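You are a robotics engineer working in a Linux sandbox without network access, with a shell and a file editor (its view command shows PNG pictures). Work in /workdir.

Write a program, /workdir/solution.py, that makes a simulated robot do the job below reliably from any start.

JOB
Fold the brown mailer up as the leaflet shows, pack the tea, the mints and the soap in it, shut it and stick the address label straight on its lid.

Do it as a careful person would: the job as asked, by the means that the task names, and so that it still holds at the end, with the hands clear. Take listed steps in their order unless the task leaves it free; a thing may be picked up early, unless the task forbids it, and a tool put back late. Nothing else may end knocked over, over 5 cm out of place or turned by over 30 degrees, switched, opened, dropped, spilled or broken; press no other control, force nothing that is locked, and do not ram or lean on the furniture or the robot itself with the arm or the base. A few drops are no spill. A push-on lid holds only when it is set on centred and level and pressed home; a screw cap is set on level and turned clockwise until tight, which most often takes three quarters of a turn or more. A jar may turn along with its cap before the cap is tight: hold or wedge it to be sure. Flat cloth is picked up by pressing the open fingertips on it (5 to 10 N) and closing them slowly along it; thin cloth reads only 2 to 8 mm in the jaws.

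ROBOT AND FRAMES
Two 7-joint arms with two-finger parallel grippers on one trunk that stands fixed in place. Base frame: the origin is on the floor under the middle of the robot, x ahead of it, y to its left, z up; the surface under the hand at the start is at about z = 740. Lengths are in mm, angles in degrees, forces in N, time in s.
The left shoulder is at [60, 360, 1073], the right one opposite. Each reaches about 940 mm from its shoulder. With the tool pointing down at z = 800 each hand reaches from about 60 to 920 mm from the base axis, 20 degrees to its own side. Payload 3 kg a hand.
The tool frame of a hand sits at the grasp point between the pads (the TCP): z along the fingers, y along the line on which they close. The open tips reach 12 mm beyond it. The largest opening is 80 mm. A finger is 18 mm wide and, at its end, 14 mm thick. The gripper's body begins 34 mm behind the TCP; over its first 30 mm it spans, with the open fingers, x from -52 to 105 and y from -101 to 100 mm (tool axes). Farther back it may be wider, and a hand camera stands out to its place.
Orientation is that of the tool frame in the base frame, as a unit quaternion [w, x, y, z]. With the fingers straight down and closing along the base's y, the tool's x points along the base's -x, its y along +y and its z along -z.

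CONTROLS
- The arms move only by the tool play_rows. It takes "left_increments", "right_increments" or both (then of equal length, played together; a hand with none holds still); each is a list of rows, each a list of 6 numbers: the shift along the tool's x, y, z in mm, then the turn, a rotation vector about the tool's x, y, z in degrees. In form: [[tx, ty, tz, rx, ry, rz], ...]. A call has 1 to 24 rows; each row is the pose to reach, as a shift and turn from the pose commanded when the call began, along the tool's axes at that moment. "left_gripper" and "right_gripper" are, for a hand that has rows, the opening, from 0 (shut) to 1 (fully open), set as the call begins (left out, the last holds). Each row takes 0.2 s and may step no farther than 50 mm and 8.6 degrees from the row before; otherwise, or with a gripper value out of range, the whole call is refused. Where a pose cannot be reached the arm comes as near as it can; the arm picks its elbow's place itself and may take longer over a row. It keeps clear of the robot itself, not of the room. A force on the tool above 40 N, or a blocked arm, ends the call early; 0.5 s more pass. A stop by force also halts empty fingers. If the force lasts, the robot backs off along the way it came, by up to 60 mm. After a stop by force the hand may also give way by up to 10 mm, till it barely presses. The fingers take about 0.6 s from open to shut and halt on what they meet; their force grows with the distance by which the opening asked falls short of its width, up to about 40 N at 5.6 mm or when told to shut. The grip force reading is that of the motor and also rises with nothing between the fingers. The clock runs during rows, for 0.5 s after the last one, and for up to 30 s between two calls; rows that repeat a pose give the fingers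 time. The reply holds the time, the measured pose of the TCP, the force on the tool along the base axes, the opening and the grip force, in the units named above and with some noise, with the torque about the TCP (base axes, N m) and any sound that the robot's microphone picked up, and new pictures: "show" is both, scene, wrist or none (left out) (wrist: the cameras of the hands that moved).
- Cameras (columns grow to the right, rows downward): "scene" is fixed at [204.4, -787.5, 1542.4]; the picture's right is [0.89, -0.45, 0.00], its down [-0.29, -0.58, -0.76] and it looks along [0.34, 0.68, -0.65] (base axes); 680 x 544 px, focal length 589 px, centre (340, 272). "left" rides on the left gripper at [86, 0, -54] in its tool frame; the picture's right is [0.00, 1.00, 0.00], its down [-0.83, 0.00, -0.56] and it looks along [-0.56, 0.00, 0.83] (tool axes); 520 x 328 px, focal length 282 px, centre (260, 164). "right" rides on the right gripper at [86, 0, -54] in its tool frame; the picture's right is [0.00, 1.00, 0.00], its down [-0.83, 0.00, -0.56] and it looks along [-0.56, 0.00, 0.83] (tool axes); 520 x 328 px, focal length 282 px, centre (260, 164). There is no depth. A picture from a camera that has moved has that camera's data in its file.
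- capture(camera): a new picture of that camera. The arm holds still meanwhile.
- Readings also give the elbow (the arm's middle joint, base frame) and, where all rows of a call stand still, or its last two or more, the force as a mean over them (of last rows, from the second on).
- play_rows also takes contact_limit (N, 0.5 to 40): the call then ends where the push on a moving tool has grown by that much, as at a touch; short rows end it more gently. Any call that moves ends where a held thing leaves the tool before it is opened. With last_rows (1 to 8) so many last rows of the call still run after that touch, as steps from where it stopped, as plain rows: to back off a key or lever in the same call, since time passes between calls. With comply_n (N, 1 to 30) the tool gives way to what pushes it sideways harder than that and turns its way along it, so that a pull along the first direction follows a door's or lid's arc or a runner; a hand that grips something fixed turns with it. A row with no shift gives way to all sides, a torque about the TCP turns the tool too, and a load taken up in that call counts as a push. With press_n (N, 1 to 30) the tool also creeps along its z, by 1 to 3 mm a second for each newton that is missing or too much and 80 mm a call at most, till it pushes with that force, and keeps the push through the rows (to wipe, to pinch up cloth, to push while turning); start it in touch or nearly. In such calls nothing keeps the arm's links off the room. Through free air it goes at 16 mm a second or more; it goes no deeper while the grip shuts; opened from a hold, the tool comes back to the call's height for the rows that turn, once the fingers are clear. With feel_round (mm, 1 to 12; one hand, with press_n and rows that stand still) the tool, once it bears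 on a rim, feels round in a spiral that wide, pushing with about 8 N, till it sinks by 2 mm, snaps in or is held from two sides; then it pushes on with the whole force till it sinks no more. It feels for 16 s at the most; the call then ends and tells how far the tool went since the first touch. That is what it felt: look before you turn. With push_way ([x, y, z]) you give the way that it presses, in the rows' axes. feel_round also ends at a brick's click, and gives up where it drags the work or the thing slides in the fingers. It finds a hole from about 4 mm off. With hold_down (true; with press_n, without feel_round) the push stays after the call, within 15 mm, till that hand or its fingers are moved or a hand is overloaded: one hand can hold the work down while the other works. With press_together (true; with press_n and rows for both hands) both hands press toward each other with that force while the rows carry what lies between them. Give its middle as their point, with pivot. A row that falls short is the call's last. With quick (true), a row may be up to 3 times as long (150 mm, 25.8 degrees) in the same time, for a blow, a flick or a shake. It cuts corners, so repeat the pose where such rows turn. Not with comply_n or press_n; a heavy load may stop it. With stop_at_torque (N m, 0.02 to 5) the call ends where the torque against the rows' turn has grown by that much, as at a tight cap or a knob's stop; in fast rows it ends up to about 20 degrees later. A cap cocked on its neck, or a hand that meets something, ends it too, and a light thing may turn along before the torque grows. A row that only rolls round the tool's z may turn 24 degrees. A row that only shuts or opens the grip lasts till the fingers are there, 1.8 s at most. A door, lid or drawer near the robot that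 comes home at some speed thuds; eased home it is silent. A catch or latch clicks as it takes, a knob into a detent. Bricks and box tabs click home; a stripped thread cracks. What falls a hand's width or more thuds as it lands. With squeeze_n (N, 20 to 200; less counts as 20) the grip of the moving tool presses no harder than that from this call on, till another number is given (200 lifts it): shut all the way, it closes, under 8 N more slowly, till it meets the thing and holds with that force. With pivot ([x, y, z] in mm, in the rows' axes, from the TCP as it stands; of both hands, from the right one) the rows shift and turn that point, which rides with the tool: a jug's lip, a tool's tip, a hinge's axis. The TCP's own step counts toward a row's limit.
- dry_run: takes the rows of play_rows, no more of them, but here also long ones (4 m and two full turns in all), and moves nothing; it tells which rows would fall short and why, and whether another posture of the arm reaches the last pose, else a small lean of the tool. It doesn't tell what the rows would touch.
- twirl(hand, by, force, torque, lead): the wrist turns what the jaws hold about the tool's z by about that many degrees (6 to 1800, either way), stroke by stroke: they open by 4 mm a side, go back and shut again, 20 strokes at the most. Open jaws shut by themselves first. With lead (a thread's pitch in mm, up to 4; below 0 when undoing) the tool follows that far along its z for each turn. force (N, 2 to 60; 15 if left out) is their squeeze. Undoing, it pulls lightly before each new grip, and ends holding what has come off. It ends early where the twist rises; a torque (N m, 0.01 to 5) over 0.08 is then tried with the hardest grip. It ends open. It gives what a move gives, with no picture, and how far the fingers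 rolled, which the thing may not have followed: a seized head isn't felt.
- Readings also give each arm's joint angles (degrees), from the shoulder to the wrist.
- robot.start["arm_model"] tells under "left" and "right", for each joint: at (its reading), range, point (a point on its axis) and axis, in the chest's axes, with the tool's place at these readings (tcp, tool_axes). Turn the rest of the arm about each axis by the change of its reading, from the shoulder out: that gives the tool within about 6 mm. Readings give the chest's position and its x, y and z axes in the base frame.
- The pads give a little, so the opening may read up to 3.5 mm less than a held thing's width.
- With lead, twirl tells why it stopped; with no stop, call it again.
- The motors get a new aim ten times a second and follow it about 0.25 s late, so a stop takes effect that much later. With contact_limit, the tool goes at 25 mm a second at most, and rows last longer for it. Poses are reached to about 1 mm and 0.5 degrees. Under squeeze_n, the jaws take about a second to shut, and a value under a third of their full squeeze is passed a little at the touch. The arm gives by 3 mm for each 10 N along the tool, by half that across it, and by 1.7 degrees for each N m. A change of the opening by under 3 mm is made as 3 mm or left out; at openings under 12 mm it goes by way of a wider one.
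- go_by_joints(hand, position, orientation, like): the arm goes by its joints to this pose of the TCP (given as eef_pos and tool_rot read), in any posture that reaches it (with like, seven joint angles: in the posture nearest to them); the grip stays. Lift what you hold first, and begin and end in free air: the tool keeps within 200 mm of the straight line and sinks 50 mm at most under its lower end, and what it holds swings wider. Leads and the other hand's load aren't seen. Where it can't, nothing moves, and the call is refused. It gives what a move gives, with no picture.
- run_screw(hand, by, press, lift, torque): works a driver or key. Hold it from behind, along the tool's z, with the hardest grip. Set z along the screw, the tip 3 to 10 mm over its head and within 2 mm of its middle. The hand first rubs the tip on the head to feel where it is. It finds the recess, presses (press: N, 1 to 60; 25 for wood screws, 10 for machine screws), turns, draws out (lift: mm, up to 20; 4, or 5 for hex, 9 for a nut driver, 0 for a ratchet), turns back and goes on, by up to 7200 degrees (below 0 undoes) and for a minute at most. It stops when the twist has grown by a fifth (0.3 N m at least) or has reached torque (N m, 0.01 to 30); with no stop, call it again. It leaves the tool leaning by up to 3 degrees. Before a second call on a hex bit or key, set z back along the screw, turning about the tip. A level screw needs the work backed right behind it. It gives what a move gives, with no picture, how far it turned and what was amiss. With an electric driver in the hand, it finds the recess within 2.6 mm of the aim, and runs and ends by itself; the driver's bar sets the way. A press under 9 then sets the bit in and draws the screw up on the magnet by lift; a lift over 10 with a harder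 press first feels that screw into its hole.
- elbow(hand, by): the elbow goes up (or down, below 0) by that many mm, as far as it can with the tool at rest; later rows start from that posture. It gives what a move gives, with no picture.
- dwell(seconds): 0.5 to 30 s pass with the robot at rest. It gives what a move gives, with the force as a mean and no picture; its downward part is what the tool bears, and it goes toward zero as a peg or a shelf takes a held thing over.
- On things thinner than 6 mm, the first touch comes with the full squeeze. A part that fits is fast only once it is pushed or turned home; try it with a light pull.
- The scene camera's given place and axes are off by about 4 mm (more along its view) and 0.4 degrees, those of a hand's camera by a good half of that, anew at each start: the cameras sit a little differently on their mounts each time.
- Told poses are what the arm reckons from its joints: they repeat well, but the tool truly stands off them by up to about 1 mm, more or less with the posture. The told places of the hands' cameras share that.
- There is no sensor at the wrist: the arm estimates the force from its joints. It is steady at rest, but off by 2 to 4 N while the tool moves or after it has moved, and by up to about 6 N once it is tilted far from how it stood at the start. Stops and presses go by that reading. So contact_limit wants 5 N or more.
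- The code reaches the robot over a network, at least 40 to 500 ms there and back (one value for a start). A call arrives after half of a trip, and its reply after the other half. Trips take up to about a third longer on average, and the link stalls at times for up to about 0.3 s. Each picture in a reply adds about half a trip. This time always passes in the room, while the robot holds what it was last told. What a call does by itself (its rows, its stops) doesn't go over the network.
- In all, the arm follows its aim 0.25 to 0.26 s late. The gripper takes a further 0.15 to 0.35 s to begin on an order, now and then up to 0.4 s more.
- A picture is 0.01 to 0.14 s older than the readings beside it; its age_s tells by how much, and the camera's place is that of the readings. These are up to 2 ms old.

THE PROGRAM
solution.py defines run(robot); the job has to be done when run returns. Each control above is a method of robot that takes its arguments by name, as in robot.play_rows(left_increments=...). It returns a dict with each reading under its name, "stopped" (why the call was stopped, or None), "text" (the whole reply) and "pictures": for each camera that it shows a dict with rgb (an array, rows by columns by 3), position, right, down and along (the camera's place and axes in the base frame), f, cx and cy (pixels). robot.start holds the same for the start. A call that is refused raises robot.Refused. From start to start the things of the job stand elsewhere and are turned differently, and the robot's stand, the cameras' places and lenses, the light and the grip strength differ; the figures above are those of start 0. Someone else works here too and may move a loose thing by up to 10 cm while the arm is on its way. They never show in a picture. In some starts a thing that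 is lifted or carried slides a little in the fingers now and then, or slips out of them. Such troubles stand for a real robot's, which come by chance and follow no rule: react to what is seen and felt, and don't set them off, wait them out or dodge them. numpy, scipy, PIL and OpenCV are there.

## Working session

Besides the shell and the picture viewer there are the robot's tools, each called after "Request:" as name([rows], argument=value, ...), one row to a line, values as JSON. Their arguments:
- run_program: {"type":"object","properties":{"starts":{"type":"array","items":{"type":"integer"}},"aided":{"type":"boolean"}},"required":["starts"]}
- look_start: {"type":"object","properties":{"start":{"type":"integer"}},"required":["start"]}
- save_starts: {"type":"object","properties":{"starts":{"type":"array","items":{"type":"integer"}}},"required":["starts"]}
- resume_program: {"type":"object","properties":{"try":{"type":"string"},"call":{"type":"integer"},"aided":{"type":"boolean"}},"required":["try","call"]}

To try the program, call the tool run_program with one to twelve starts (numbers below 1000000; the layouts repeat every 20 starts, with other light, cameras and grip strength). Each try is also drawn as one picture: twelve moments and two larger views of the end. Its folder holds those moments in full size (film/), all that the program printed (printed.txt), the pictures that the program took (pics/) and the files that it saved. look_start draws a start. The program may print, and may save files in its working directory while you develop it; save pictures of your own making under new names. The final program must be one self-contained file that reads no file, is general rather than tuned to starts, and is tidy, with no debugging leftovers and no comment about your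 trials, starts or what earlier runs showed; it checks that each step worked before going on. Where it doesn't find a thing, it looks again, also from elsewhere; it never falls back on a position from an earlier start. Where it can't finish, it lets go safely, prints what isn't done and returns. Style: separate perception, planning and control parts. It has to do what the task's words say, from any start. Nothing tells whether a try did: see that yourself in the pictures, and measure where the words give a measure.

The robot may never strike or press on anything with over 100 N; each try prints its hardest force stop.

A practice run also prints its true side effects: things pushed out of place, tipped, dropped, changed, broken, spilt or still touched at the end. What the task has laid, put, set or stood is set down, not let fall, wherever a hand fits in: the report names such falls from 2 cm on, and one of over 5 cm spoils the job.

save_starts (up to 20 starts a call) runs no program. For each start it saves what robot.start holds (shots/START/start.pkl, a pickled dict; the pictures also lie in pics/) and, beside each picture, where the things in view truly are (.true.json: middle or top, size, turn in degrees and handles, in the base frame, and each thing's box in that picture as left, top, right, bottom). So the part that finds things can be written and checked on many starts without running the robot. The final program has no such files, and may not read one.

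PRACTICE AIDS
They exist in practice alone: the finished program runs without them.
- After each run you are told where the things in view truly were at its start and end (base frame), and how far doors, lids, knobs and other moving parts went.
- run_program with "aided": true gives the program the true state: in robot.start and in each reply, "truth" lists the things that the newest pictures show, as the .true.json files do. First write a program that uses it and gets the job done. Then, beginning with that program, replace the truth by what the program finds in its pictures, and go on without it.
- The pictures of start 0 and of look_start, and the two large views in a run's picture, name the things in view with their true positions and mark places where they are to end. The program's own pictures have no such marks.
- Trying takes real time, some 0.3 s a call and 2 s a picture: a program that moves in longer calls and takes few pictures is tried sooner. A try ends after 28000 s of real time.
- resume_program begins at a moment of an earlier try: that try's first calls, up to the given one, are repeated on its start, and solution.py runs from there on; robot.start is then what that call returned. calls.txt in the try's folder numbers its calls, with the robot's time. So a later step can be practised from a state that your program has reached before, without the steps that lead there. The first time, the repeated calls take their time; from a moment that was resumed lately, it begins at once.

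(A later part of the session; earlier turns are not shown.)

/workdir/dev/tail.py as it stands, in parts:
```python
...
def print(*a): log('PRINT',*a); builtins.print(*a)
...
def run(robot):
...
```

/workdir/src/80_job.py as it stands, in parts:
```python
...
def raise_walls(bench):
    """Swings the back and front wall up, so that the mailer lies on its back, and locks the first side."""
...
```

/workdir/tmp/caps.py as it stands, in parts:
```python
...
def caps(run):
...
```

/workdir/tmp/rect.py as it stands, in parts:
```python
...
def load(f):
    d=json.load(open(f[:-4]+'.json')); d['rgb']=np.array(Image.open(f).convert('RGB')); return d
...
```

```bash
cd /workdir
./lg 066 175 | grep -v "^== fold_ear\|not done\|held thing"
```

```text
--- 066_start0
  #18 survey [ 571.8 -113.7   62.1] base err [1.8 0.3 0.5] yaw 0.1 
  plan ('ear', -1, -1) ['left', 'right'] [ 571.8 -113.7   62.1]
  #39 look [ 572.2 -114.2   62.2] base err [ 1.2  0.8 -0.5] yaw 0.2 lfe=94/90.5
  plan ('ear', 1, 1) ['right', 'left'] [ 572.2 -114.2   62.2]
  #62 look [ 572.4 -114.3   62.3] base err [ 1.4  0.7 -0.5] yaw 0.3 rbe=93/?
  slide #62 right merit 25 [ 572.4 -114.3   62.3] -> [ 560. -120.   90.]
  #73 look [ 560.6 -118.6   89.7] base err [ 1.6  0.4 -0.5] yaw -0.3 rbe=93/? lfe=94/90.0
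  plan ('ear', 1, -1) ['right', 'left'] [ 560.6 -118.6   89.7]
  #97 look [ 560.7 -118.7   89.5] base err [ 0.7  0.3 -0.5] yaw 0.5 rfe=92/?
  plan ('ear', -1, 1) ['left', 'right'] [ 560.7 -118.7   89.5]
   #114 play_rows stopped in row 24 (right hand): the force on the tool passed its limit at 40 N (the readings are from after the stop); the commanded pose is now the m
PRINT fold 1 of the ears: stopped in row 24 (right hand): the force on the tool passed its limit at 40 N (the readings are from after the stop); the commanded pose is now the 
  #126 look [ 562.5 -119.1   89. ] base err [ 1.5 -0.1 -0.5] yaw 0.0 lbe=99/95.8
== raise_walls #126 t=307 real=408
  plan 1 ['right', 'left', 'right', 'left'] [ 562.5 -119.1   89. ]
   #141 REFUSED go_by_joints it found no way there; nothing moved
   #143 REFUSED go_by_joints it found no way there; nothing moved
  #150 square [ 556.4 -117.8   89.3] back err [ 5.7  0.8 -0.5] yaw 0.3 fw=86/84.6 bw=83/88.0
   #168 play_rows heard: click, click
  #175 look [ 562.4 -116.7   90.1] back err [1.9 1.1 0. ] yaw 0.1 lbe=90/95.7
== lock_second_side #175 t=424 real=588
  slide #175 left merit 25 [ 562.4 -116.7   90.1] -> [620. -60.  70.]
  #186 look [618.3 -59.7  69.6] back err [ 0.7 -0.2  0. ] yaw -0.4 rwt=80/88.9 lfe=132/90.0 lbe=100/95.7
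  plan -1 ['left', 'right'] [618.3 -59.7  69.6]
   #205 play_rows heard: click, click
  #213 look [620.2 -59.1  69.4] back err [1.6 1.5 0. ] yaw 0.4 rwt=80/88.9
== fold_wing #213 t=515 real=708
  plan -1 ['right', 'left'] [620.2 -59.1  69.4]
  #237 look [618.7 -59.   68.6] back err [1.4 1.4 0. ] yaw 0.6 rwt=80/88.9 llw=96/?
== fold_wing #237 t=574 real=783
   refound #240 tea [549.  220.9 150.2] [550.0, 219.0, 750.0] -29.0
  picked #243 tea left [549.  220.9 150.2] [551.0, 220.0, 860.0] -30.0 44.8
  #251 look [618.5 -59.   68.6] back err [1.3 1.4 0. ] yaw 0.6 rwt=80/88.9
  plan 1 ['right', 'left'] [618.5 -59.   68.6]
  #272 look [618.3 -58.6  69.2] back err [1.8 1.3 0. ] yaw 0.2 rwt=80/88.9 rlw=93/?
== set_upright #272 t=654 real=879
  plan -1 ['left'] [618.3 -58.6  69.2]
  #286 look [518.7 -19.1  68.9] base err [0.7 0.9 0.5] yaw -0.1 
== pack_item #286 t=685 real=917
  slide #286 left merit 19 [518.7 -19.1  68.9] -> [520. 160.  20.]
  #300 look [520.  162.5  20.6] base err [1.  1.5 0.5] yaw 0.6 rwt=80/88.9 riw=100/90.5
   #302 REFUSED go_by_joints it found no way there; nothing moved
   refound #306 soap [440.1 245.3  12.4] [437.0, 246.0, 750.0] -169.0
  picked #309 soap left [440.1 245.3  12.4] [437.0, 244.0, 861.0] -168.0 47.7
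  #318 look [530.7 103.2  31. ] base err [1.7 1.2 0.5] yaw 0.0 rwt=80/88.9 riw=100/90.5
  slide #318 left merit 25 [530.7 103.2  31. ] -> [520. 160.  20.]
  #331 look [520.7 161.9  20.3] base err [1.7 1.9 0.5] yaw 0.3 rwt=80/88.9 riw=100/90.5
  plan lid ['left', 'right'] [520.7 161.9  20.3]
  plan tea ['left'] [520.7 161.9  20.3]
   refound #334 tea [692.2 540.4 150.3] [693.0, 538.0, 750.0] -29.0
  picked #337 tea left [692.2 540.4 150.3] [693.0, 539.0, 860.0] -30.0 44.8
  plan tea ['left'] [520.7 161.9  20.3]
  #351 look [520.6 161.7  20.3] base err [1.6 1.7 0.5] yaw 0.3 rwt=80/88.9 riw=100/90.5
== pack_item #351 t=829 real=1073
  plan mints ['left'] [520.6 161.7  20.3]
   refound #354 mints [ 762.9  155.7 -154.1] [763.0, 155.0, 749.0] 26.0
  picked #357 mints left [ 762.9  155.7 -154.1] [762.0, 156.0, 859.0] 26.0 41.4
  plan mints ['left'] [520.6 161.7  20.3]
  #371 look [523.  162.4  20.6] base err [2.  1.4 0.5] yaw 0.6 rwt=80/88.8 riw=100/90.6
== pack_item #371 t=871 real=1115
  plan soap ['left'] [523.  162.4  20.6]
   refound #374 soap [449.5 510.6  13.2] [447.0, 510.0, 750.0] -168.0
  picked #377 soap left [449.5 510.6  13.2] [447.0, 510.0, 860.0] -168.0 47.7
  plan soap ['left'] [523.  162.4  20.6]
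  #393 look [522.7 162.3  20.5] base err [1.7 1.3 0.5] yaw 0.5 rwt=80/88.8 riw=100/90.6
== shut_lid #393 t=919 real=1167
  plan lid ['left', 'right'] [522.7 162.3  20.5]
  #419 look [524.  157.6  20.4] base err [1.  1.6 0.5] yaw 0.4 l=105/91.0 tf=93/? rwt=80/88.8 riw=100/90.6
== take_label #419 t=991 real=1272
  plan 55 ['right', 'left'] [524.  157.6  20.4]
   #421 REFUSED go_by_joints it found no way there; nothing moved
   refound #426 white None None None
== stick_label #433 t=1020 real=1307
  plan 55 ['right', 'left'] [524.  157.6  20.4]
  #466 look [524.6 157.2  20.3] base err [1.6 1.2 0.5] yaw 0.3 l=105/91.1 rwt=80/88.7 riw=100/90.6
END #466 t=1088 real=1439
    brown mailer [523.0, 156.0, 741.0] 20.0 0 [740.0, 743.0]
    inside 20.0
    lid [523.0, 156.0, 804.0] 91.1
    address label [544.0, 159.0, 806.0] 21.0 2 [804.0, 808.0]
    tea [479.0, 134.0, 753.0] 110.0 0 [743.0, 764.0]
    mints [577.0, 168.0, 752.0] 111.0 0 [743.0, 761.0]
    soap [530.0, 153.0, 753.0] 110.0 0 [743.0, 764.0]
--- 066_start1
  #18 survey [504.2  -1.8 -72.8] base err [0.2 0.2 0.5] yaw 0.2 
  plan ('ear', 1, -1) ['left', 'right'] [504.2  -1.8 -72.8]
   #34 play_rows stopped in row 24 (right hand): the force on the tool passed its limit at 40 N (the readings are from after the stop); the commanded pose is now the m
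PRINT fold 4 of the ears: stopped in row 24 (right hand): the force on the tool passed its limit at 40 N (the readings are from after the stop); the commanded pose is now the 
  #45 look [504.5  -1.8 -73.1] base err [ 0.5  0.2 -0.5] yaw -0.1 rfe=99/97.0
  plan ('ear', -1, 1) ['right', 'left'] [504.5  -1.8 -73.1]
  #68 look [504.4  -2.1 -73.3] base err [ 0.4  0.9 -0.5] yaw -0.3 rfe=90/97.0 lbe=93/?
   refound #72 soap [435.  302.5  54.2] [435.0, 302.0, 750.0] -126.0
  picked #75 soap left [435.  302.5  54.2] [435.0, 302.0, 861.0] -126.0 47.6
   #81 play_rows stopped in row 5 (left hand): the force on the tool changed by as much as was asked; the commanded pose now lies on the row's line, as far along as th
  #86 look [504.2  -2.3 -73.3] base err [ 0.2  0.7 -0.5] yaw -0.3 rfe=90/97.0
  slide #86 left merit 21 [504.2  -2.3 -73.3] -> [ 440.  120. -110.]
  #99 look [ 440.   120.6 -110.1] base err [-0.   0.6 -0.5] yaw -0.1 rfe=90/? lbe=94/89.4
  plan ('ear', 1, 1) ['left', 'right'] [ 440.   120.6 -110.1]
  #124 look [ 439.6  120.7 -109.9] base err [ 0.6  0.7 -0.5] yaw 0.1 rbe=92/?
  plan ('ear', -1, -1) ['right', 'left'] [ 439.6  120.7 -109.9]
  #147 look [ 439.8  120.4 -109.8] base err [-0.2  0.4 -0.5] yaw 0.2 lfe=92/89.6
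== raise_walls #147 t=330 real=427
  slide #147 right merit 25 [ 439.8  120.4 -109.8] -> [420. -20. -80.]
  #160 look [419.9 -20.1 -80. ] base err [-0.1  0.9 -0.5] yaw -0.0 rfe=93/? rbe=92/? lfe=90/? lbe=93/?
  plan -1 ['right', 'left', 'right', 'left'] [419.9 -20.1 -80. ]
  #179 square [422.1 -18.7 -80. ] back err [ 1.1  1.5 -0.1] yaw -0.0 fw=83/85.3 bw=88/87.4
   #204 play_rows left hand out of reach, approached as far as the arm can: row 7 (row 7: the arm is stretched; short by 9.0 mm and 0.0 degrees)
PRINT raise the walls: left hand out of reach, approached as far as the arm can: row 7 (row 7: the arm is stretched; short by 9.0 mm and 0.0 degrees)
   #206 play_rows left hand out of reach, approached as far as the arm can: row 1 (row 1: the arm is stretched; short by 15.0 mm and 0.0 degrees)
   #207 play_rows left hand out of reach, approached as far as the arm can: row 1 (row 1: the arm is stretched; short by 16.0 mm and 0.0 degrees)
  #215 look FAILED
  #231 look FAILED
== raise_walls #231 t=532 real=725
  plan -1 ['right', 'left', 'right', 'left'] [422.1 -18.7 -80. ]
PRINT raise the walls: the mailer has moved
  #243 look FAILED
  #259 look FAILED
== raise_walls #259 t=602 real=798
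  plan -1 ['right', 'left', 'right', 'left'] [422.1 -18.7 -80. ]
   #262 play_rows stopped in row 3 (right hand): the force on the tool passed its limit at 40 N (the readings are from after the stop); the commanded pose is now the me
PRINT raise the walls: stopped in row 3 (right hand): the force on the tool passed its limit at 40 N (the readings are from after the stop); the commanded pose is now the meas
  #269 look FAILED
  #285 look FAILED
END #285 t=669 real=869
    brown mailer [478.0, -28.0, 786.0] -79.0 46 [741.0, 832.0]
    inside -79.0
    address label [648.0, -230.0, 815.0] -85.0 0 [814.0, 816.0]
    tea [626.0, 408.0, 750.0] 169.0 0 [740.0, 761.0]
    mints [659.0, 310.0, 749.0] 65.0 0 [740.0, 758.0]
    soap [419.0, 571.0, 750.0] -127.0 0 [740.0, 761.0]
--- 066_start3
  #18 survey [327.6  76.1 -96.5] base err [-0.4  1.1  0.5] yaw -0.5 
   refound #22 tea [454.2 367.2  58.6] [454.0, 366.0, 750.0] 59.0
  picked #25 tea left [454.2 367.2  58.6] [453.0, 365.0, 861.0] 59.0 44.5
  #34 look [327.3  76.2 -96.5] base err [-0.7  1.2  0.5] yaw -0.5 
   refound #37 mints [533.4 251.8  10.5] [534.0, 253.0, 749.0] -172.0
  picked #40 mints left [533.4 251.8  10.5] [534.0, 252.0, 859.0] -171.0 41.9
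  #48 look [327.4  76.2 -96.5] base err [-0.6  1.2  0.5] yaw -0.5 
  slide #48 left merit 25 [327.4  76.2 -96.5] -> [420.  60. -40.]
  #61 look [381.3  86.2 -77.4] base err [-0.7  1.2  0.5] yaw -0.4 
  slide #61 left merit 25 [381.3  86.2 -77.4] -> [420.  60. -40.]
  #71 look [391.7  92.5 -69.4] base err [-0.3  1.5 -0.5] yaw -0.4 
  slide #71 left merit 25 [391.7  92.5 -69.4] -> [420.  60. -40.]
  #81 look [396.1  90.4 -64.4] base err [-0.9  1.4 -0.5] yaw -0.4 
  slide #81 left merit 25 [396.1  90.4 -64.4] -> [420.  60. -40.]
  #91 look [400.5  84.7 -60.9] base err [-0.5  1.7 -0.5] yaw 0.1 
  slide #91 left merit 25 [400.5  84.7 -60.9] -> [420.  60. -40.]
  #101 look [403.1  81.2 -58.1] base err [-0.9  2.2 -0.5] yaw -0.1 
  slide #101 left merit 25 [403.1  81.2 -58.1] -> [420.  60. -40.]
  #111 look [405.   78.1 -55.4] base err [-1.   2.1 -0.5] yaw -0.4 
PRINT fold 4 of the ears: no place found at which the arms can do the next step
  #113 look [405.   78.1 -55.5] base err [-1.   2.1 -0.5] yaw -0.5 
  plan ('ear', 1, -1) ['left', 'right'] [405.   78.1 -55.5]
  #138 look [405.   78.1 -55.5] base err [-1.   2.1 -0.5] yaw -0.5 rfe=92/?
  plan ('ear', 1, 1) ['right', 'left'] [405.   78.1 -55.5]
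  #162 look [404.4  79.5 -55.1] base err [-0.6  2.5 -0.5] yaw -0.1 rbe=93/?
  plan ('ear', -1, 1) ['right', 'left'] [404.4  79.5 -55.1]
  #194 look [404.   79.5 -55.1] base err [-1.   2.5  0.5] yaw -0.1 lbe=93/90.0
  plan ('ear', -1, -1) ['left', 'right'] [404.   79.5 -55.1]
   #209 play_rows right hand out of reach, approached as far as the arm can: row 2 (row 2: the arm would meet the other arm; short by 3.0 mm and 0.0 degrees)
PRINT fold 1 of the ears: right hand out of reach, approached as far as the arm can: row 2 (row 2: the arm would meet the other arm; short by 3.0 mm and 0.0 degrees)
   #211 play_rows right hand out of reach, approached as far as the arm can: row 1 (row 1: the arm would meet the other arm; short by 20.0 mm and 0.0 degrees)
   #212 play_rows right hand out of reach, approached as far as the arm can: row 1 (row 1: the arm would meet the other arm; short by 20.0 mm and 0.0 degrees)
  #221 look [408.3  82.7 -54.5] base err [-0.7  1.7 -0.5] yaw -0.5 lfe=21/?
  plan ('ear', -1, -1) ['left', 'right'] [408.3  82.7 -54.5]
  #240 look [408.4  82.5 -54.5] base err [-0.6  2.5 -0.5] yaw -0.5 lfe=89/?
== raise_walls #240 t=550 real=683
  slide #240 right merit 23 [408.4  82.5 -54.5] -> [480. -40.  10.]
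  #254 look [479.8 -39.   10. ] base err [-1.2  2.  -0.5] yaw -0.0 rfe=91/? rbe=90/? lfe=92/90.3 lbe=92/?
  plan -1 ['left', 'right', 'left', 'right'] [479.8 -39.   10. ]
PRINT raise the walls: the walls have not come up
  #278 look [479.  -32.7   9.6] back err [-0.5  1.2 -1.2] yaw 0.6 fw=45/43.1 bw=41/?
== raise_walls #278 t=652 real=825
  plan -1 ['left', 'right', 'left', 'right'] [479.  -32.7   9.6]
  #297 square [480.6 -46.7   9.2] back err [ -2.3   6.6 -17.4] yaw -0.8 fw=85/88.7 bw=96/91.8 l=0/7.6
   #305 play_rows right hand out of reach, approached as far as the arm can: row 6 (row 6: the arm would meet the other arm; short by 27.0 mm and 0.0 degrees)
PRINT raise the walls: right hand out of reach, approached as far as the arm can: row 6 (row 6: the arm would meet the other arm; short by 27.0 mm and 0.0 degrees)
   #307 play_rows right hand out of reach, approached as far as the arm can: row 1 (row 1: the arm would meet the other arm; short by 20.0 mm and 0.0 degrees)
   #308 play_rows right hand out of reach, approached as far as the arm can: row 1 (row 1: the arm would meet the other arm; short by 19.0 mm and 0.0 degrees)
  #318 look [487.9  56.2  19.1] back err [-0.8  2.6 -0.7] yaw 0.1 fw=56/54.2 bw=48/?
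== raise_walls #318 t=744 real=973
  slide #318 left merit 21 [487.9  56.2  19.1] -> [580.  60.  80.]
  #332 look [580.8  60.9  79.9] back err [-1.4  1.5 -0.7] yaw -0.1 rfe=79/90.1 rbe=92/90.1 lfe=85/? lbe=92/?
  plan -1 ['left', 'right', 'left', 'right'] [580.8  60.9  79.9]
PRINT raise the walls: the walls have not come up
  #358 look [578.3  62.   79.4] back err [-1.9  1.4 -0.5] yaw 0.4 fw=54/54.1 bw=46/?
END #358 t=850 real=1115
    brown mailer [562.0, 64.0, 786.0] 79.0 46 [741.0, 831.0]
    inside 79.0
    address label [615.0, -275.0, 815.0] -91.0 0 [814.0, 816.0]
    tea [449.0, 570.0, 750.0] 58.0 0 [740.0, 761.0]
    mints [601.0, 569.0, 749.0] -173.0 0 [740.0, 758.0]
    soap [303.0, 391.0, 750.0] 126.0 0 [740.0, 761.0]
--- 066_start7
  #18 survey [ 578.1 -140.9   -2.4] base err [ 1.1 -0.9  0.5] yaw -0.4 
  plan ('ear', 1, -1) ['left', 'right'] [ 578.1 -140.9   -2.4]
  #48 look [ 578.5 -140.9   -2.7] base err [ 1.5 -0.9 -0.5] yaw 0.3 rfe=92/89.6
  plan ('ear', -1, 1) ['right', 'left'] [ 578.5 -140.9   -2.7]
  #78 look [ 579.7 -141.4   -3. ] base err [ 0.7 -1.4 -0.5] yaw -0.0 lbe=114/?
  plan ('ear', -1, -1) ['left', 'right'] [ 579.7 -141.4   -3. ]
  #108 look [ 581.7 -141.6   -2.9] base err [ 1.7 -0.6 -0.5] yaw 0.1 lfe=90/89.7
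   refound #112 mints [444.6 244.  149.4] [443.0, 245.0, 749.0] -30.0
  picked #115 mints right [444.6 244.  149.4] [443.0, 245.0, 859.0] -31.0 41.5
  #125 look [ 581.6 -141.5   -2.9] base err [ 1.6 -0.5 -0.5] yaw 0.1 
  slide #125 left merit 21 [ 581.6 -141.5   -2.9] -> [560. -80.  10.]
  #137 look [562.2 -80.5   9.7] base err [ 1.2 -0.5 -0.5] yaw -0.3 rfe=92/? lfe=92/89.7 lbe=93/?
  plan ('ear', 1, 1) ['right', 'left'] [562.2 -80.5   9.7]
  #159 look [562.  -80.8   9.9] base err [ 1.  -0.8 -0.5] yaw -0.1 rbe=92/?
== raise_walls #159 t=350 real=479
  plan -1 ['left', 'right', 'left', 'right'] [562.  -80.8   9.9]
PRINT raise the walls: the walls have not come up
  #183 look [565.6 -88.5  10. ] back err [  4.3 -11.7   3. ] yaw -0.0 fw=57/43.9 bw=46/?
== raise_walls #183 t=408 real=568
  slide #183 left merit 25 [565.6 -88.5  10. ] -> [580. -60.  20.]
  #194 look [581.7 -59.9  19.6] back err [  6.3 -10.9   3. ] yaw -0.4 fw=57/43.9 rfe=88/? rbe=91/? lfe=91/89.6 lbe=76/?
  plan -1 ['left', 'right', 'left', 'right'] [581.7 -59.9  19.6]
  #214 square [585.6 -69.1  19.1] back err [-1.6  6.3 -4.1] yaw -0.9 fw=73/88.5 bw=93/91.4 lbe=76/89.2
  #245 look [574.5  -5.7  25.2] back err [ 1.8 -1.1 -0.7] yaw 0.2 fw=55/? bw=48/? low=1/? lwt=22/? liw=5/?
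  plan ('ear', -1, 1) ['right', 'left'] [574.5  -5.7  25.2]
PRINT fold 1 of the ears: the mailer has moved
  #257 look FAILED
  #273 look FAILED
  plan ('ear', -1, 1) ['right', 'left'] [574.5  -5.7  25.2]
PRINT fold 1 of the ears: the mailer has moved
  #285 look FAILED
  #301 look FAILED
END #301 t=682 real=928
    brown mailer [583.0, 20.0, 742.0] 38.0 0 [740.0, 743.0]
    inside 38.0
    lid [488.0, 141.0, 826.0] -0.3
    tuck flap [448.0, 192.0, 886.0] 1.2
    address label [530.0, -432.0, 815.0] -109.0 0 [814.0, 816.0]
    tea [683.0, 260.0, 750.0] 68.0 0 [740.0, 761.0]
    mints [451.0, 330.0, 749.0] 150.0 0 [740.0, 758.0]
    soap [630.0, 344.0, 750.0] -92.0 0 [740.0, 761.0]
```

View /workdir/runs/066_start0/film.png

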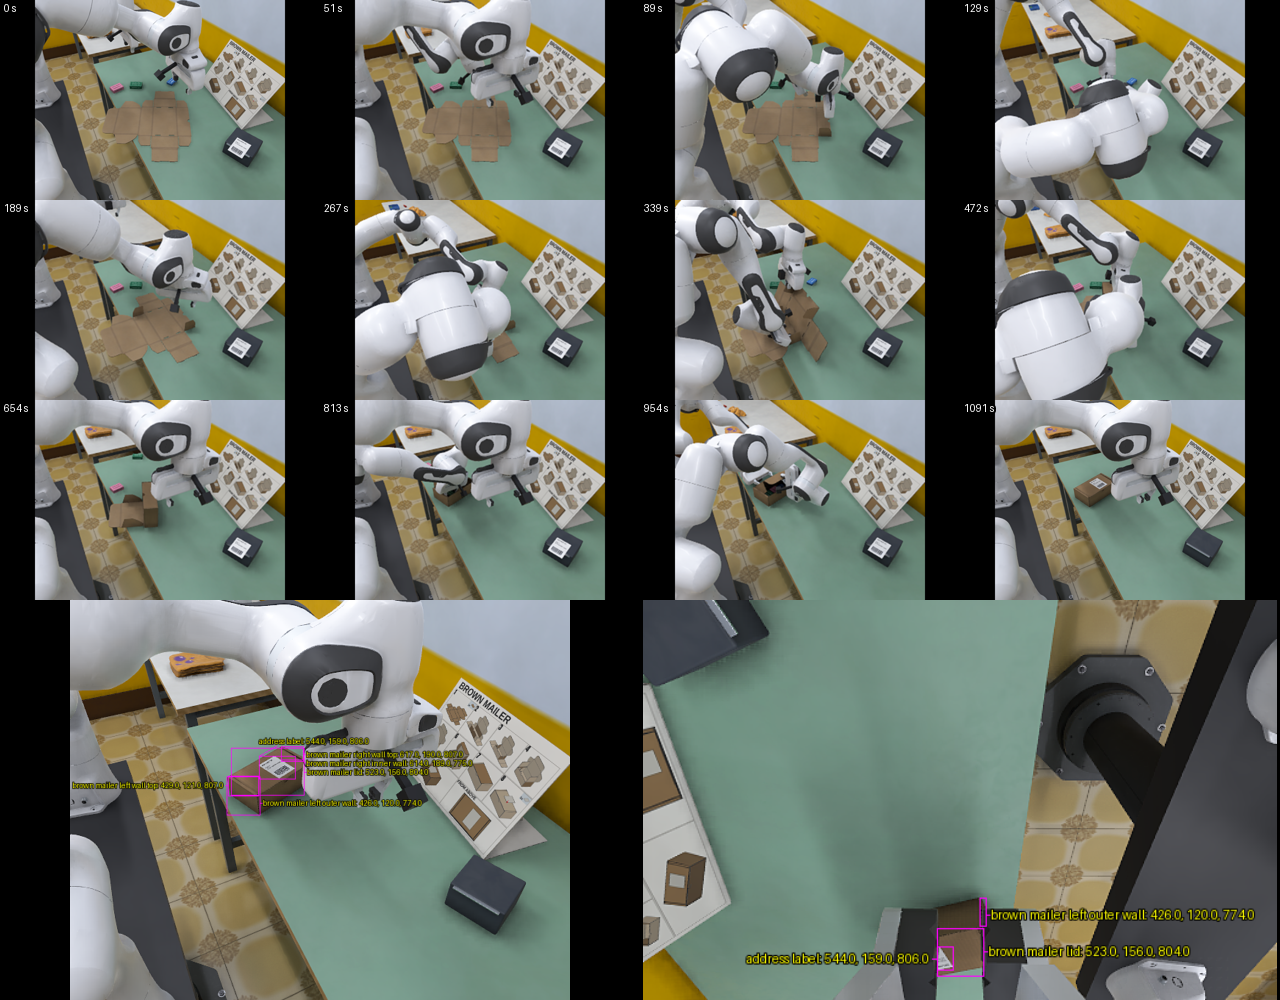

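```bash
cd /workdir/tmp; cat >> caps.py <<'E'
ab=lambda k:''.join(w[0] for w in k.split())
def angles(T,keys=None): return {ab(k):v['now'] for k,v in T.items() if 'now' in v and (keys is None or ab(k) in keys)}
def states(run):
    f=open(glob.glob(f'/workdir/runs/{run}*')[0]+'/states.pkl','rb'); out={}
    while True:
        try: d=pickle.load(f); out[d['n']]=d
        except EOFError: return out
E
cat > e1.py <<'E'
from caps import *
for run in('064','065','066_start0','066_start1','066_start3','066_start7'):
    C=caps(run); o=[]
    for n,cam,p,T in C:
        A=angles(T,('bw','fw','l'))
        if A.get('fw',0)>60 and not o or o and n<o[-1][0]+2 and n<o[0][0]+2 or (run[-1] in '37' and A.get('fw',0)>60):
            o.append((n,cam[0],A,T.get('back wall',{}).get('centre')))
    print(run,o)
E
python e1.py; for r in 0 1; do awk '($1>=172 && $1<=205 && '$r'==1) || ($1>=146 && $1<=169 && '$r'==0)' ../runs/066_start$r/moves.txt | cut -c1-110; done
```

```text
064 [(175, 'l', {'fw': 83.2, 'bw': 85.7, 'l': 0.2}, [460.0, -1.0, 741.0]), (176, 'r', {'fw': 83.3, 'bw': 85.5, 'l': 0.2}, [460.0, -1.0, 741.0])]
065 [(175, 'l', {'fw': 83.3, 'bw': 86.4, 'l': 0.2}, [456.0, -3.0, 742.0]), (176, 'r', {'fw': 83.3, 'bw': 86.4, 'l': 0.2}, [456.0, -3.0, 742.0])]
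066_start0 [(148, 'l', {'fw': 84.2, 'bw': 83.5, 'l': 0.3}, [463.0, -118.0, 741.0]), (149, 'r', {'fw': 84.2, 'bw': 83.5, 'l': 0.3}, [463.0, -118.0, 741.0])]
066_start1 [(177, 'l', {'fw': 81.4, 'bw': 87.5, 'l': 0.3}, [514.0, -4.0, 742.0]), (178, 'r', {'fw': 81.4, 'bw': 87.5, 'l': 0.3}, [514.0, -4.0, 742.0])]
066_start3 [(270, 'l', {'fw': 79.5, 'bw': 87.2, 'l': 0.3}, [464.0, 56.0, 741.0]), (271, 'r', {'fw': 79.6, 'bw': 87.2, 'l': 0.3}, [464.0, 56.0, 741.0]), (295, 'l', {'fw': 88.3, 'bw': 92.2, 'l': 9.0}, [467.0, 45.0, 751.0]), (296, 'r', {'fw': 88.3, 'bw': 92.2, 'l': 9.0}, [467.0, 45.0, 751.0]), (351, 'l', {'fw': 92.2, 'bw': 89.4, 'l': 12.4}, [504.0, 75.0, 753.0]), (352, 'r', {'fw': 92.2, 'bw': 89.4, 'l': 12.3}, [504.0, 75.0, 752.0])]
066_start7 [(175, 'l', {'fw': 81.7, 'bw': 87.1, 'l': 0.2}, [545.0, 16.0, 741.0]), (176, 'r', {'fw': 81.7, 'bw': 87.2, 'l': 0.2}, [545.0, 16.0, 741.0]), (212, 'l', {'fw': 87.0, 'bw': 90.1, 'l': 6.8}, [553.0, 21.0, 749.0]), (213, 'r', {'fw': 87.0, 'bw': 90.1, 'l': 6.8}, [553.0, 21.0, 749.0])]
146 go_b r rows=0 p=[488.5, -382.3, 1128.6] F=[0.0, 0.1, -1.0] w=55.9 g=0.1 oF=[1.8, 1.7, 6.9] q=[-2, -23, -1,
147 play l rows=20 p=[458.6, -17.8, 822.5] F=[-1.0, 4.1, 12.0] w=3.0 g=39.9 oF=[-0.1, 0.4, -0.1] q=[3, 41, 51,
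150 play l rows=5 p=[452.7, -17.8, 818.6] F=[0.2, 4.5, 15.7] w=3.0 g=40.2 oF=[0.0, 0.2, -0.3] q=[4, 42, 50, 13
151 go_b r rows=0 p=[480.4, -138.2, 972.0] F=[-1.0, -0.4, -0.1] w=55.9 g=0.0 oF=[-0.2, 4.4, 13.6] q=[37, -6, -
152 play r rows=3 p=[473.1, -137.8, 907.2] F=[-1.4, 0.5, -0.4] w=35.9 g=0.1 oF=[-0.8, 4.5, 14.3] q=[38, 2, -13
153 play r rows=2 p=[472.8, -138.4, 888.0] F=[-1.4, -0.9, -1.8] w=35.9 g=0.1 oF=[-1.0, 4.0, 13.7] q=[38, 5, -1
154 play r rows=5 p=[472.6, -137.6, 883.8] F=[-2.7, 0.1, 5.1] w=36.3 g=1.2 oF=[0.7, 3.1, 10.3] q=[38, 6, -12, 
155 play l rows=4 p=[453.5, -17.3, 817.0] F=[-0.9, 3.5, 2.0] w=23.7 g=0.1 oF=[-1.5, 0.2, 2.4] q=[4, 42, 50, 13
156 play r rows=6 p=[476.6, -137.8, 881.0] F=[0.5, -0.9, 23.4] w=36.3 g=0.5 oF=[-0.9, 3.5, 2.0] q=[38, 6, -11,
157 play l rows=7 p=[393.5, 53.0, 923.4] F=[-3.4, 2.7, 0.8] w=23.7 g=0.0 oF=[-1.2, -2.0, 25.8] q=[-26, -5, 81,
158 go_b l rows=0 p=[532.3, 130.1, 939.0] F=[-1.2, -1.2, -0.2] w=23.7 g=0.1 oF=[-1.1, -1.0, 24.3] q=[-52, 38, 
159 play l rows=3 p=[523.0, 130.9, 847.2] F=[0.0, -0.8, 0.0] w=44.8 g=0.2 oF=[-1.0, -1.0, 25.1] q=[-41, 42, 66
160 play l rows=24 p=[371.2, 25.3, 806.3] F=[-1.9, 3.9, 2.9] w=44.8 g=0.0 oF=[-1.4, -1.4, 23.9] q=[10, 36, 50,
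161 play l rows=17 p=[445.3, -33.7, 806.9] F=[-5.1, 1.7, -0.3] w=45.1 g=0.5 oF=[0.3, -1.1, 23.5] q=[11, 42, 45
162 play l rows=2 p=[445.8, -30.4, 806.8] F=[-3.3, -0.4, 0.4] w=45.1 g=1.7 oF=[-0.1, -1.4, 23.7] q=[11, 41, 45
163 play l rows=4 p=[445.2, -28.6, 806.5] F=[-3.9, 3.7, -0.5] w=31.4 g=3.6 oF=[0.0, -1.3, 23.4] q=[11, 41, 45,
164 play l rows=2 p=[446.9, -24.8, 807.2] F=[-0.5, -2.1, -0.1] w=34.4 g=1.6 oF=[-0.2, -1.3, 23.5] q=[12, 42, 4
165 play l rows=4 p=[446.8, -23.8, 806.9] F=[0.7, -0.7, 3.4] w=21.5 g=2.3 oF=[-1.7, -1.5, 24.1] q=[12, 42, 45,
166 play l rows=2 p=[446.6, -22.6, 807.0] F=[0.6, -4.7, 1.4] w=21.8 g=2.5 oF=[-1.2, -0.9, 23.6] q=[11, 43, 46,
167 play l rows=4 p=[445.4, -22.3, 806.8] F=[-1.2, -1.3, 3.5] w=15.2 g=39.6 oF=[-0.8, -0.7, 23.4] q=[11, 42, 4
168 play l rows=24 p=[446.4, -17.8, 807.0] F=[0.4, 1.9, 4.3] w=10.4 g=39.8 oF=[-2.5, 0.6, 24.6] q=[12, 42, 46,
169 play l rows=4 p=[446.6, -17.1, 806.2] F=[-1.3, 4.3, 1.0] w=30.3 g=0.2 oF=[-1.7, 0.3, 24.1] q=[12, 43, 46, 
172 play l rows=9 p=[491.4, 94.3, 907.7] F=[-3.0, 3.3, 9.1] w=2.8 g=31.2 oF=[-1.4, -0.5, 22.4] q=[31, 6, 1, 14
173 play r rows=12 p=[620.9, -75.7, 849.9] F=[-1.9, 1.4, 1.5] w=55.6 g=0.0 oF=[-1.9, 2.7, 9.0] q=[18, 67, 12, 
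174 go_b r rows=0 p=[628.4, -226.0, 1045.4] F=[-0.5, -0.2, 1.4] w=55.6 g=0.1 oF=[-2.5, 3.1, 6.8] q=[6, 22, 7, 
175 go_b r rows=0 p=[487.6, -382.9, 1129.0] F=[0.1, 0.1, -0.8] w=55.6 g=0.1 oF=[-1.9, 3.0, 8.7] q=[-2, -23, -1
176 play l rows=20 p=[509.0, 96.6, 822.6] F=[-0.8, -0.7, 8.1] w=2.8 g=30.7 oF=[-0.9, -0.5, 0.2] q=[12, 53, 9, 
179 play l rows=3 p=[506.5, 95.9, 819.1] F=[-1.3, 2.5, 10.7] w=2.8 g=31.1 oF=[-0.9, -0.3, 0.1] q=[12, 53, 9, 8
180 go_b r rows=0 p=[504.9, -25.7, 971.9] F=[-0.1, -1.6, 0.7] w=55.6 g=0.1 oF=[-1.0, 1.4, 10.4] q=[8, 6, 26, 1
181 play r rows=3 p=[506.3, -25.1, 907.3] F=[0.1, -2.2, 2.4] w=35.7 g=0.1 oF=[-1.3, 2.0, 10.1] q=[3, 15, 32, 1
182 play r rows=2 p=[506.1, -25.0, 889.1] F=[0.1, -0.5, 4.1] w=35.7 g=0.0 oF=[-1.1, 2.1, 10.0] q=[3, 17, 32, 1
183 play r rows=5 p=[507.5, -25.3, 883.5] F=[-0.3, -0.3, 7.0] w=35.7 g=0.1 oF=[-1.5, 1.0, 7.4] q=[4, 18, 32, 1
184 play l rows=4 p=[505.8, 95.9, 817.1] F=[-0.9, 0.3, 0.5] w=23.8 g=0.2 oF=[-0.6, -1.0, 5.8] q=[12, 53, 9, 83
185 play r rows=6 p=[508.7, -25.2, 881.4] F=[0.0, -2.9, 24.7] w=35.3 g=0.1 oF=[-0.9, 0.4, 0.4] q=[4, 19, 31, 1
186 play l rows=6 p=[552.0, 175.4, 923.9] F=[-0.1, -1.1, 0.1] w=23.8 g=0.2 oF=[-0.4, -1.1, 25.3] q=[6, 46, 7, 
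187 go_b l rows=0 p=[562.6, 230.8, 943.4] F=[-0.8, -0.4, 2.1] w=23.8 g=0.0 oF=[-1.0, -0.1, 25.1] q=[-41, 32, 6
188 go_b l rows=0 p=[410.7, 231.4, 938.2] F=[0.8, 0.7, 1.4] w=23.8 g=0.0 oF=[0.0, -0.8, 23.7] q=[-97, 39, 112,
189 play l rows=3 p=[414.4, 232.1, 848.3] F=[0.2, 0.9, 1.5] w=44.8 g=0.1 oF=[0.2, 1.3, 25.5] q=[-74, 25, 83, 1
190 play l rows=24 p=[582.6, 153.6, 805.8] F=[-2.0, 1.9, 0.6] w=44.8 g=0.2 oF=[0.1, -1.7, 22.9] q=[-14, 81, 52
191 play l rows=16 p=[518.6, 82.6, 806.5] F=[2.3, -1.9, -0.8] w=45.1 g=0.7 oF=[-0.8, -2.5, 22.7] q=[-18, 77, 5
192 play l rows=2 p=[518.1, 86.6, 807.1] F=[2.4, -3.0, 0.9] w=45.1 g=0.6 oF=[-0.6, -2.8, 22.9] q=[-19, 77, 56,
193 play l rows=4 p=[517.7, 87.7, 806.6] F=[0.0, 1.2, 0.4] w=31.8 g=3.6 oF=[-0.5, -2.6, 22.8] q=[-19, 76, 56, 
194 play l rows=2 p=[515.2, 90.8, 807.0] F=[-0.1, -2.8, 0.0] w=31.5 g=1.4 oF=[-0.4, -2.2, 22.9] q=[-17, 77, 55
195 play l rows=4 p=[515.2, 92.4, 806.6] F=[-3.2, 0.5, -0.2] w=22.4 g=3.9 oF=[0.2, -2.3, 22.7] q=[-17, 76, 55,
196 play l rows=2 p=[515.1, 93.7, 806.9] F=[-0.5, -5.6, -0.5] w=22.0 g=2.7 oF=[0.1, -1.8, 22.7] q=[-16, 77, 55
197 play l rows=4 p=[515.8, 93.8, 806.8] F=[-1.5, -4.7, 2.7] w=17.1 g=31.5 oF=[0.7, -1.7, 23.1] q=[-17, 76, 55
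198 play l rows=23 p=[514.9, 98.1, 806.6] F=[-0.8, -5.2, 0.5] w=11.2 g=31.2 oF=[0.6, 0.8, 24.8] q=[-16, 77, 55
199 play l rows=24 p=[514.8, 98.5, 806.9] F=[-0.2, -1.3, 1.1] w=10.5 g=30.4 oF=[0.4, 2.2, 24.6] q=[-17, 77, 56
200 play l rows=1 p=[514.6, 98.3, 806.9] F=[1.1, -2.4, 0.7] w=11.2 g=31.0 oF=[0.0, 2.0, 24.6] q=[-16, 77, 56, 
201 play l rows=24 p=[515.2, 98.7, 806.9] F=[0.2, -2.1, 0.6] w=10.5 g=30.6 oF=[0.0, 1.5, 25.0] q=[-17, 77, 56,
202 play l rows=1 p=[515.2, 98.6, 806.8] F=[1.1, -2.0, 0.4] w=11.2 g=31.0 oF=[0.1, 2.5, 24.4] q=[-16, 78, 56, 
203 play l rows=4 p=[514.2, 99.1, 806.9] F=[0.1, 0.4, 0.1] w=30.1 g=0.1 oF=[-0.5, 1.8, 24.6] q=[-16, 78, 56, 7
204 play l rows=8 p=[588.3, 101.8, 877.4] F=[-0.4, 1.1, -0.9] w=30.1 g=0.1 oF=[-0.8, 0.6, 24.8] q=[5, 85, 50, 
205 play l rows=3 p=[588.4, 101.8, 877.2] F=[-0.8, 1.0, -0.3] w=42.3 g=0.1 oF=[-0.7, 0.9, 24.6] q=[5, 85, 50, 
```

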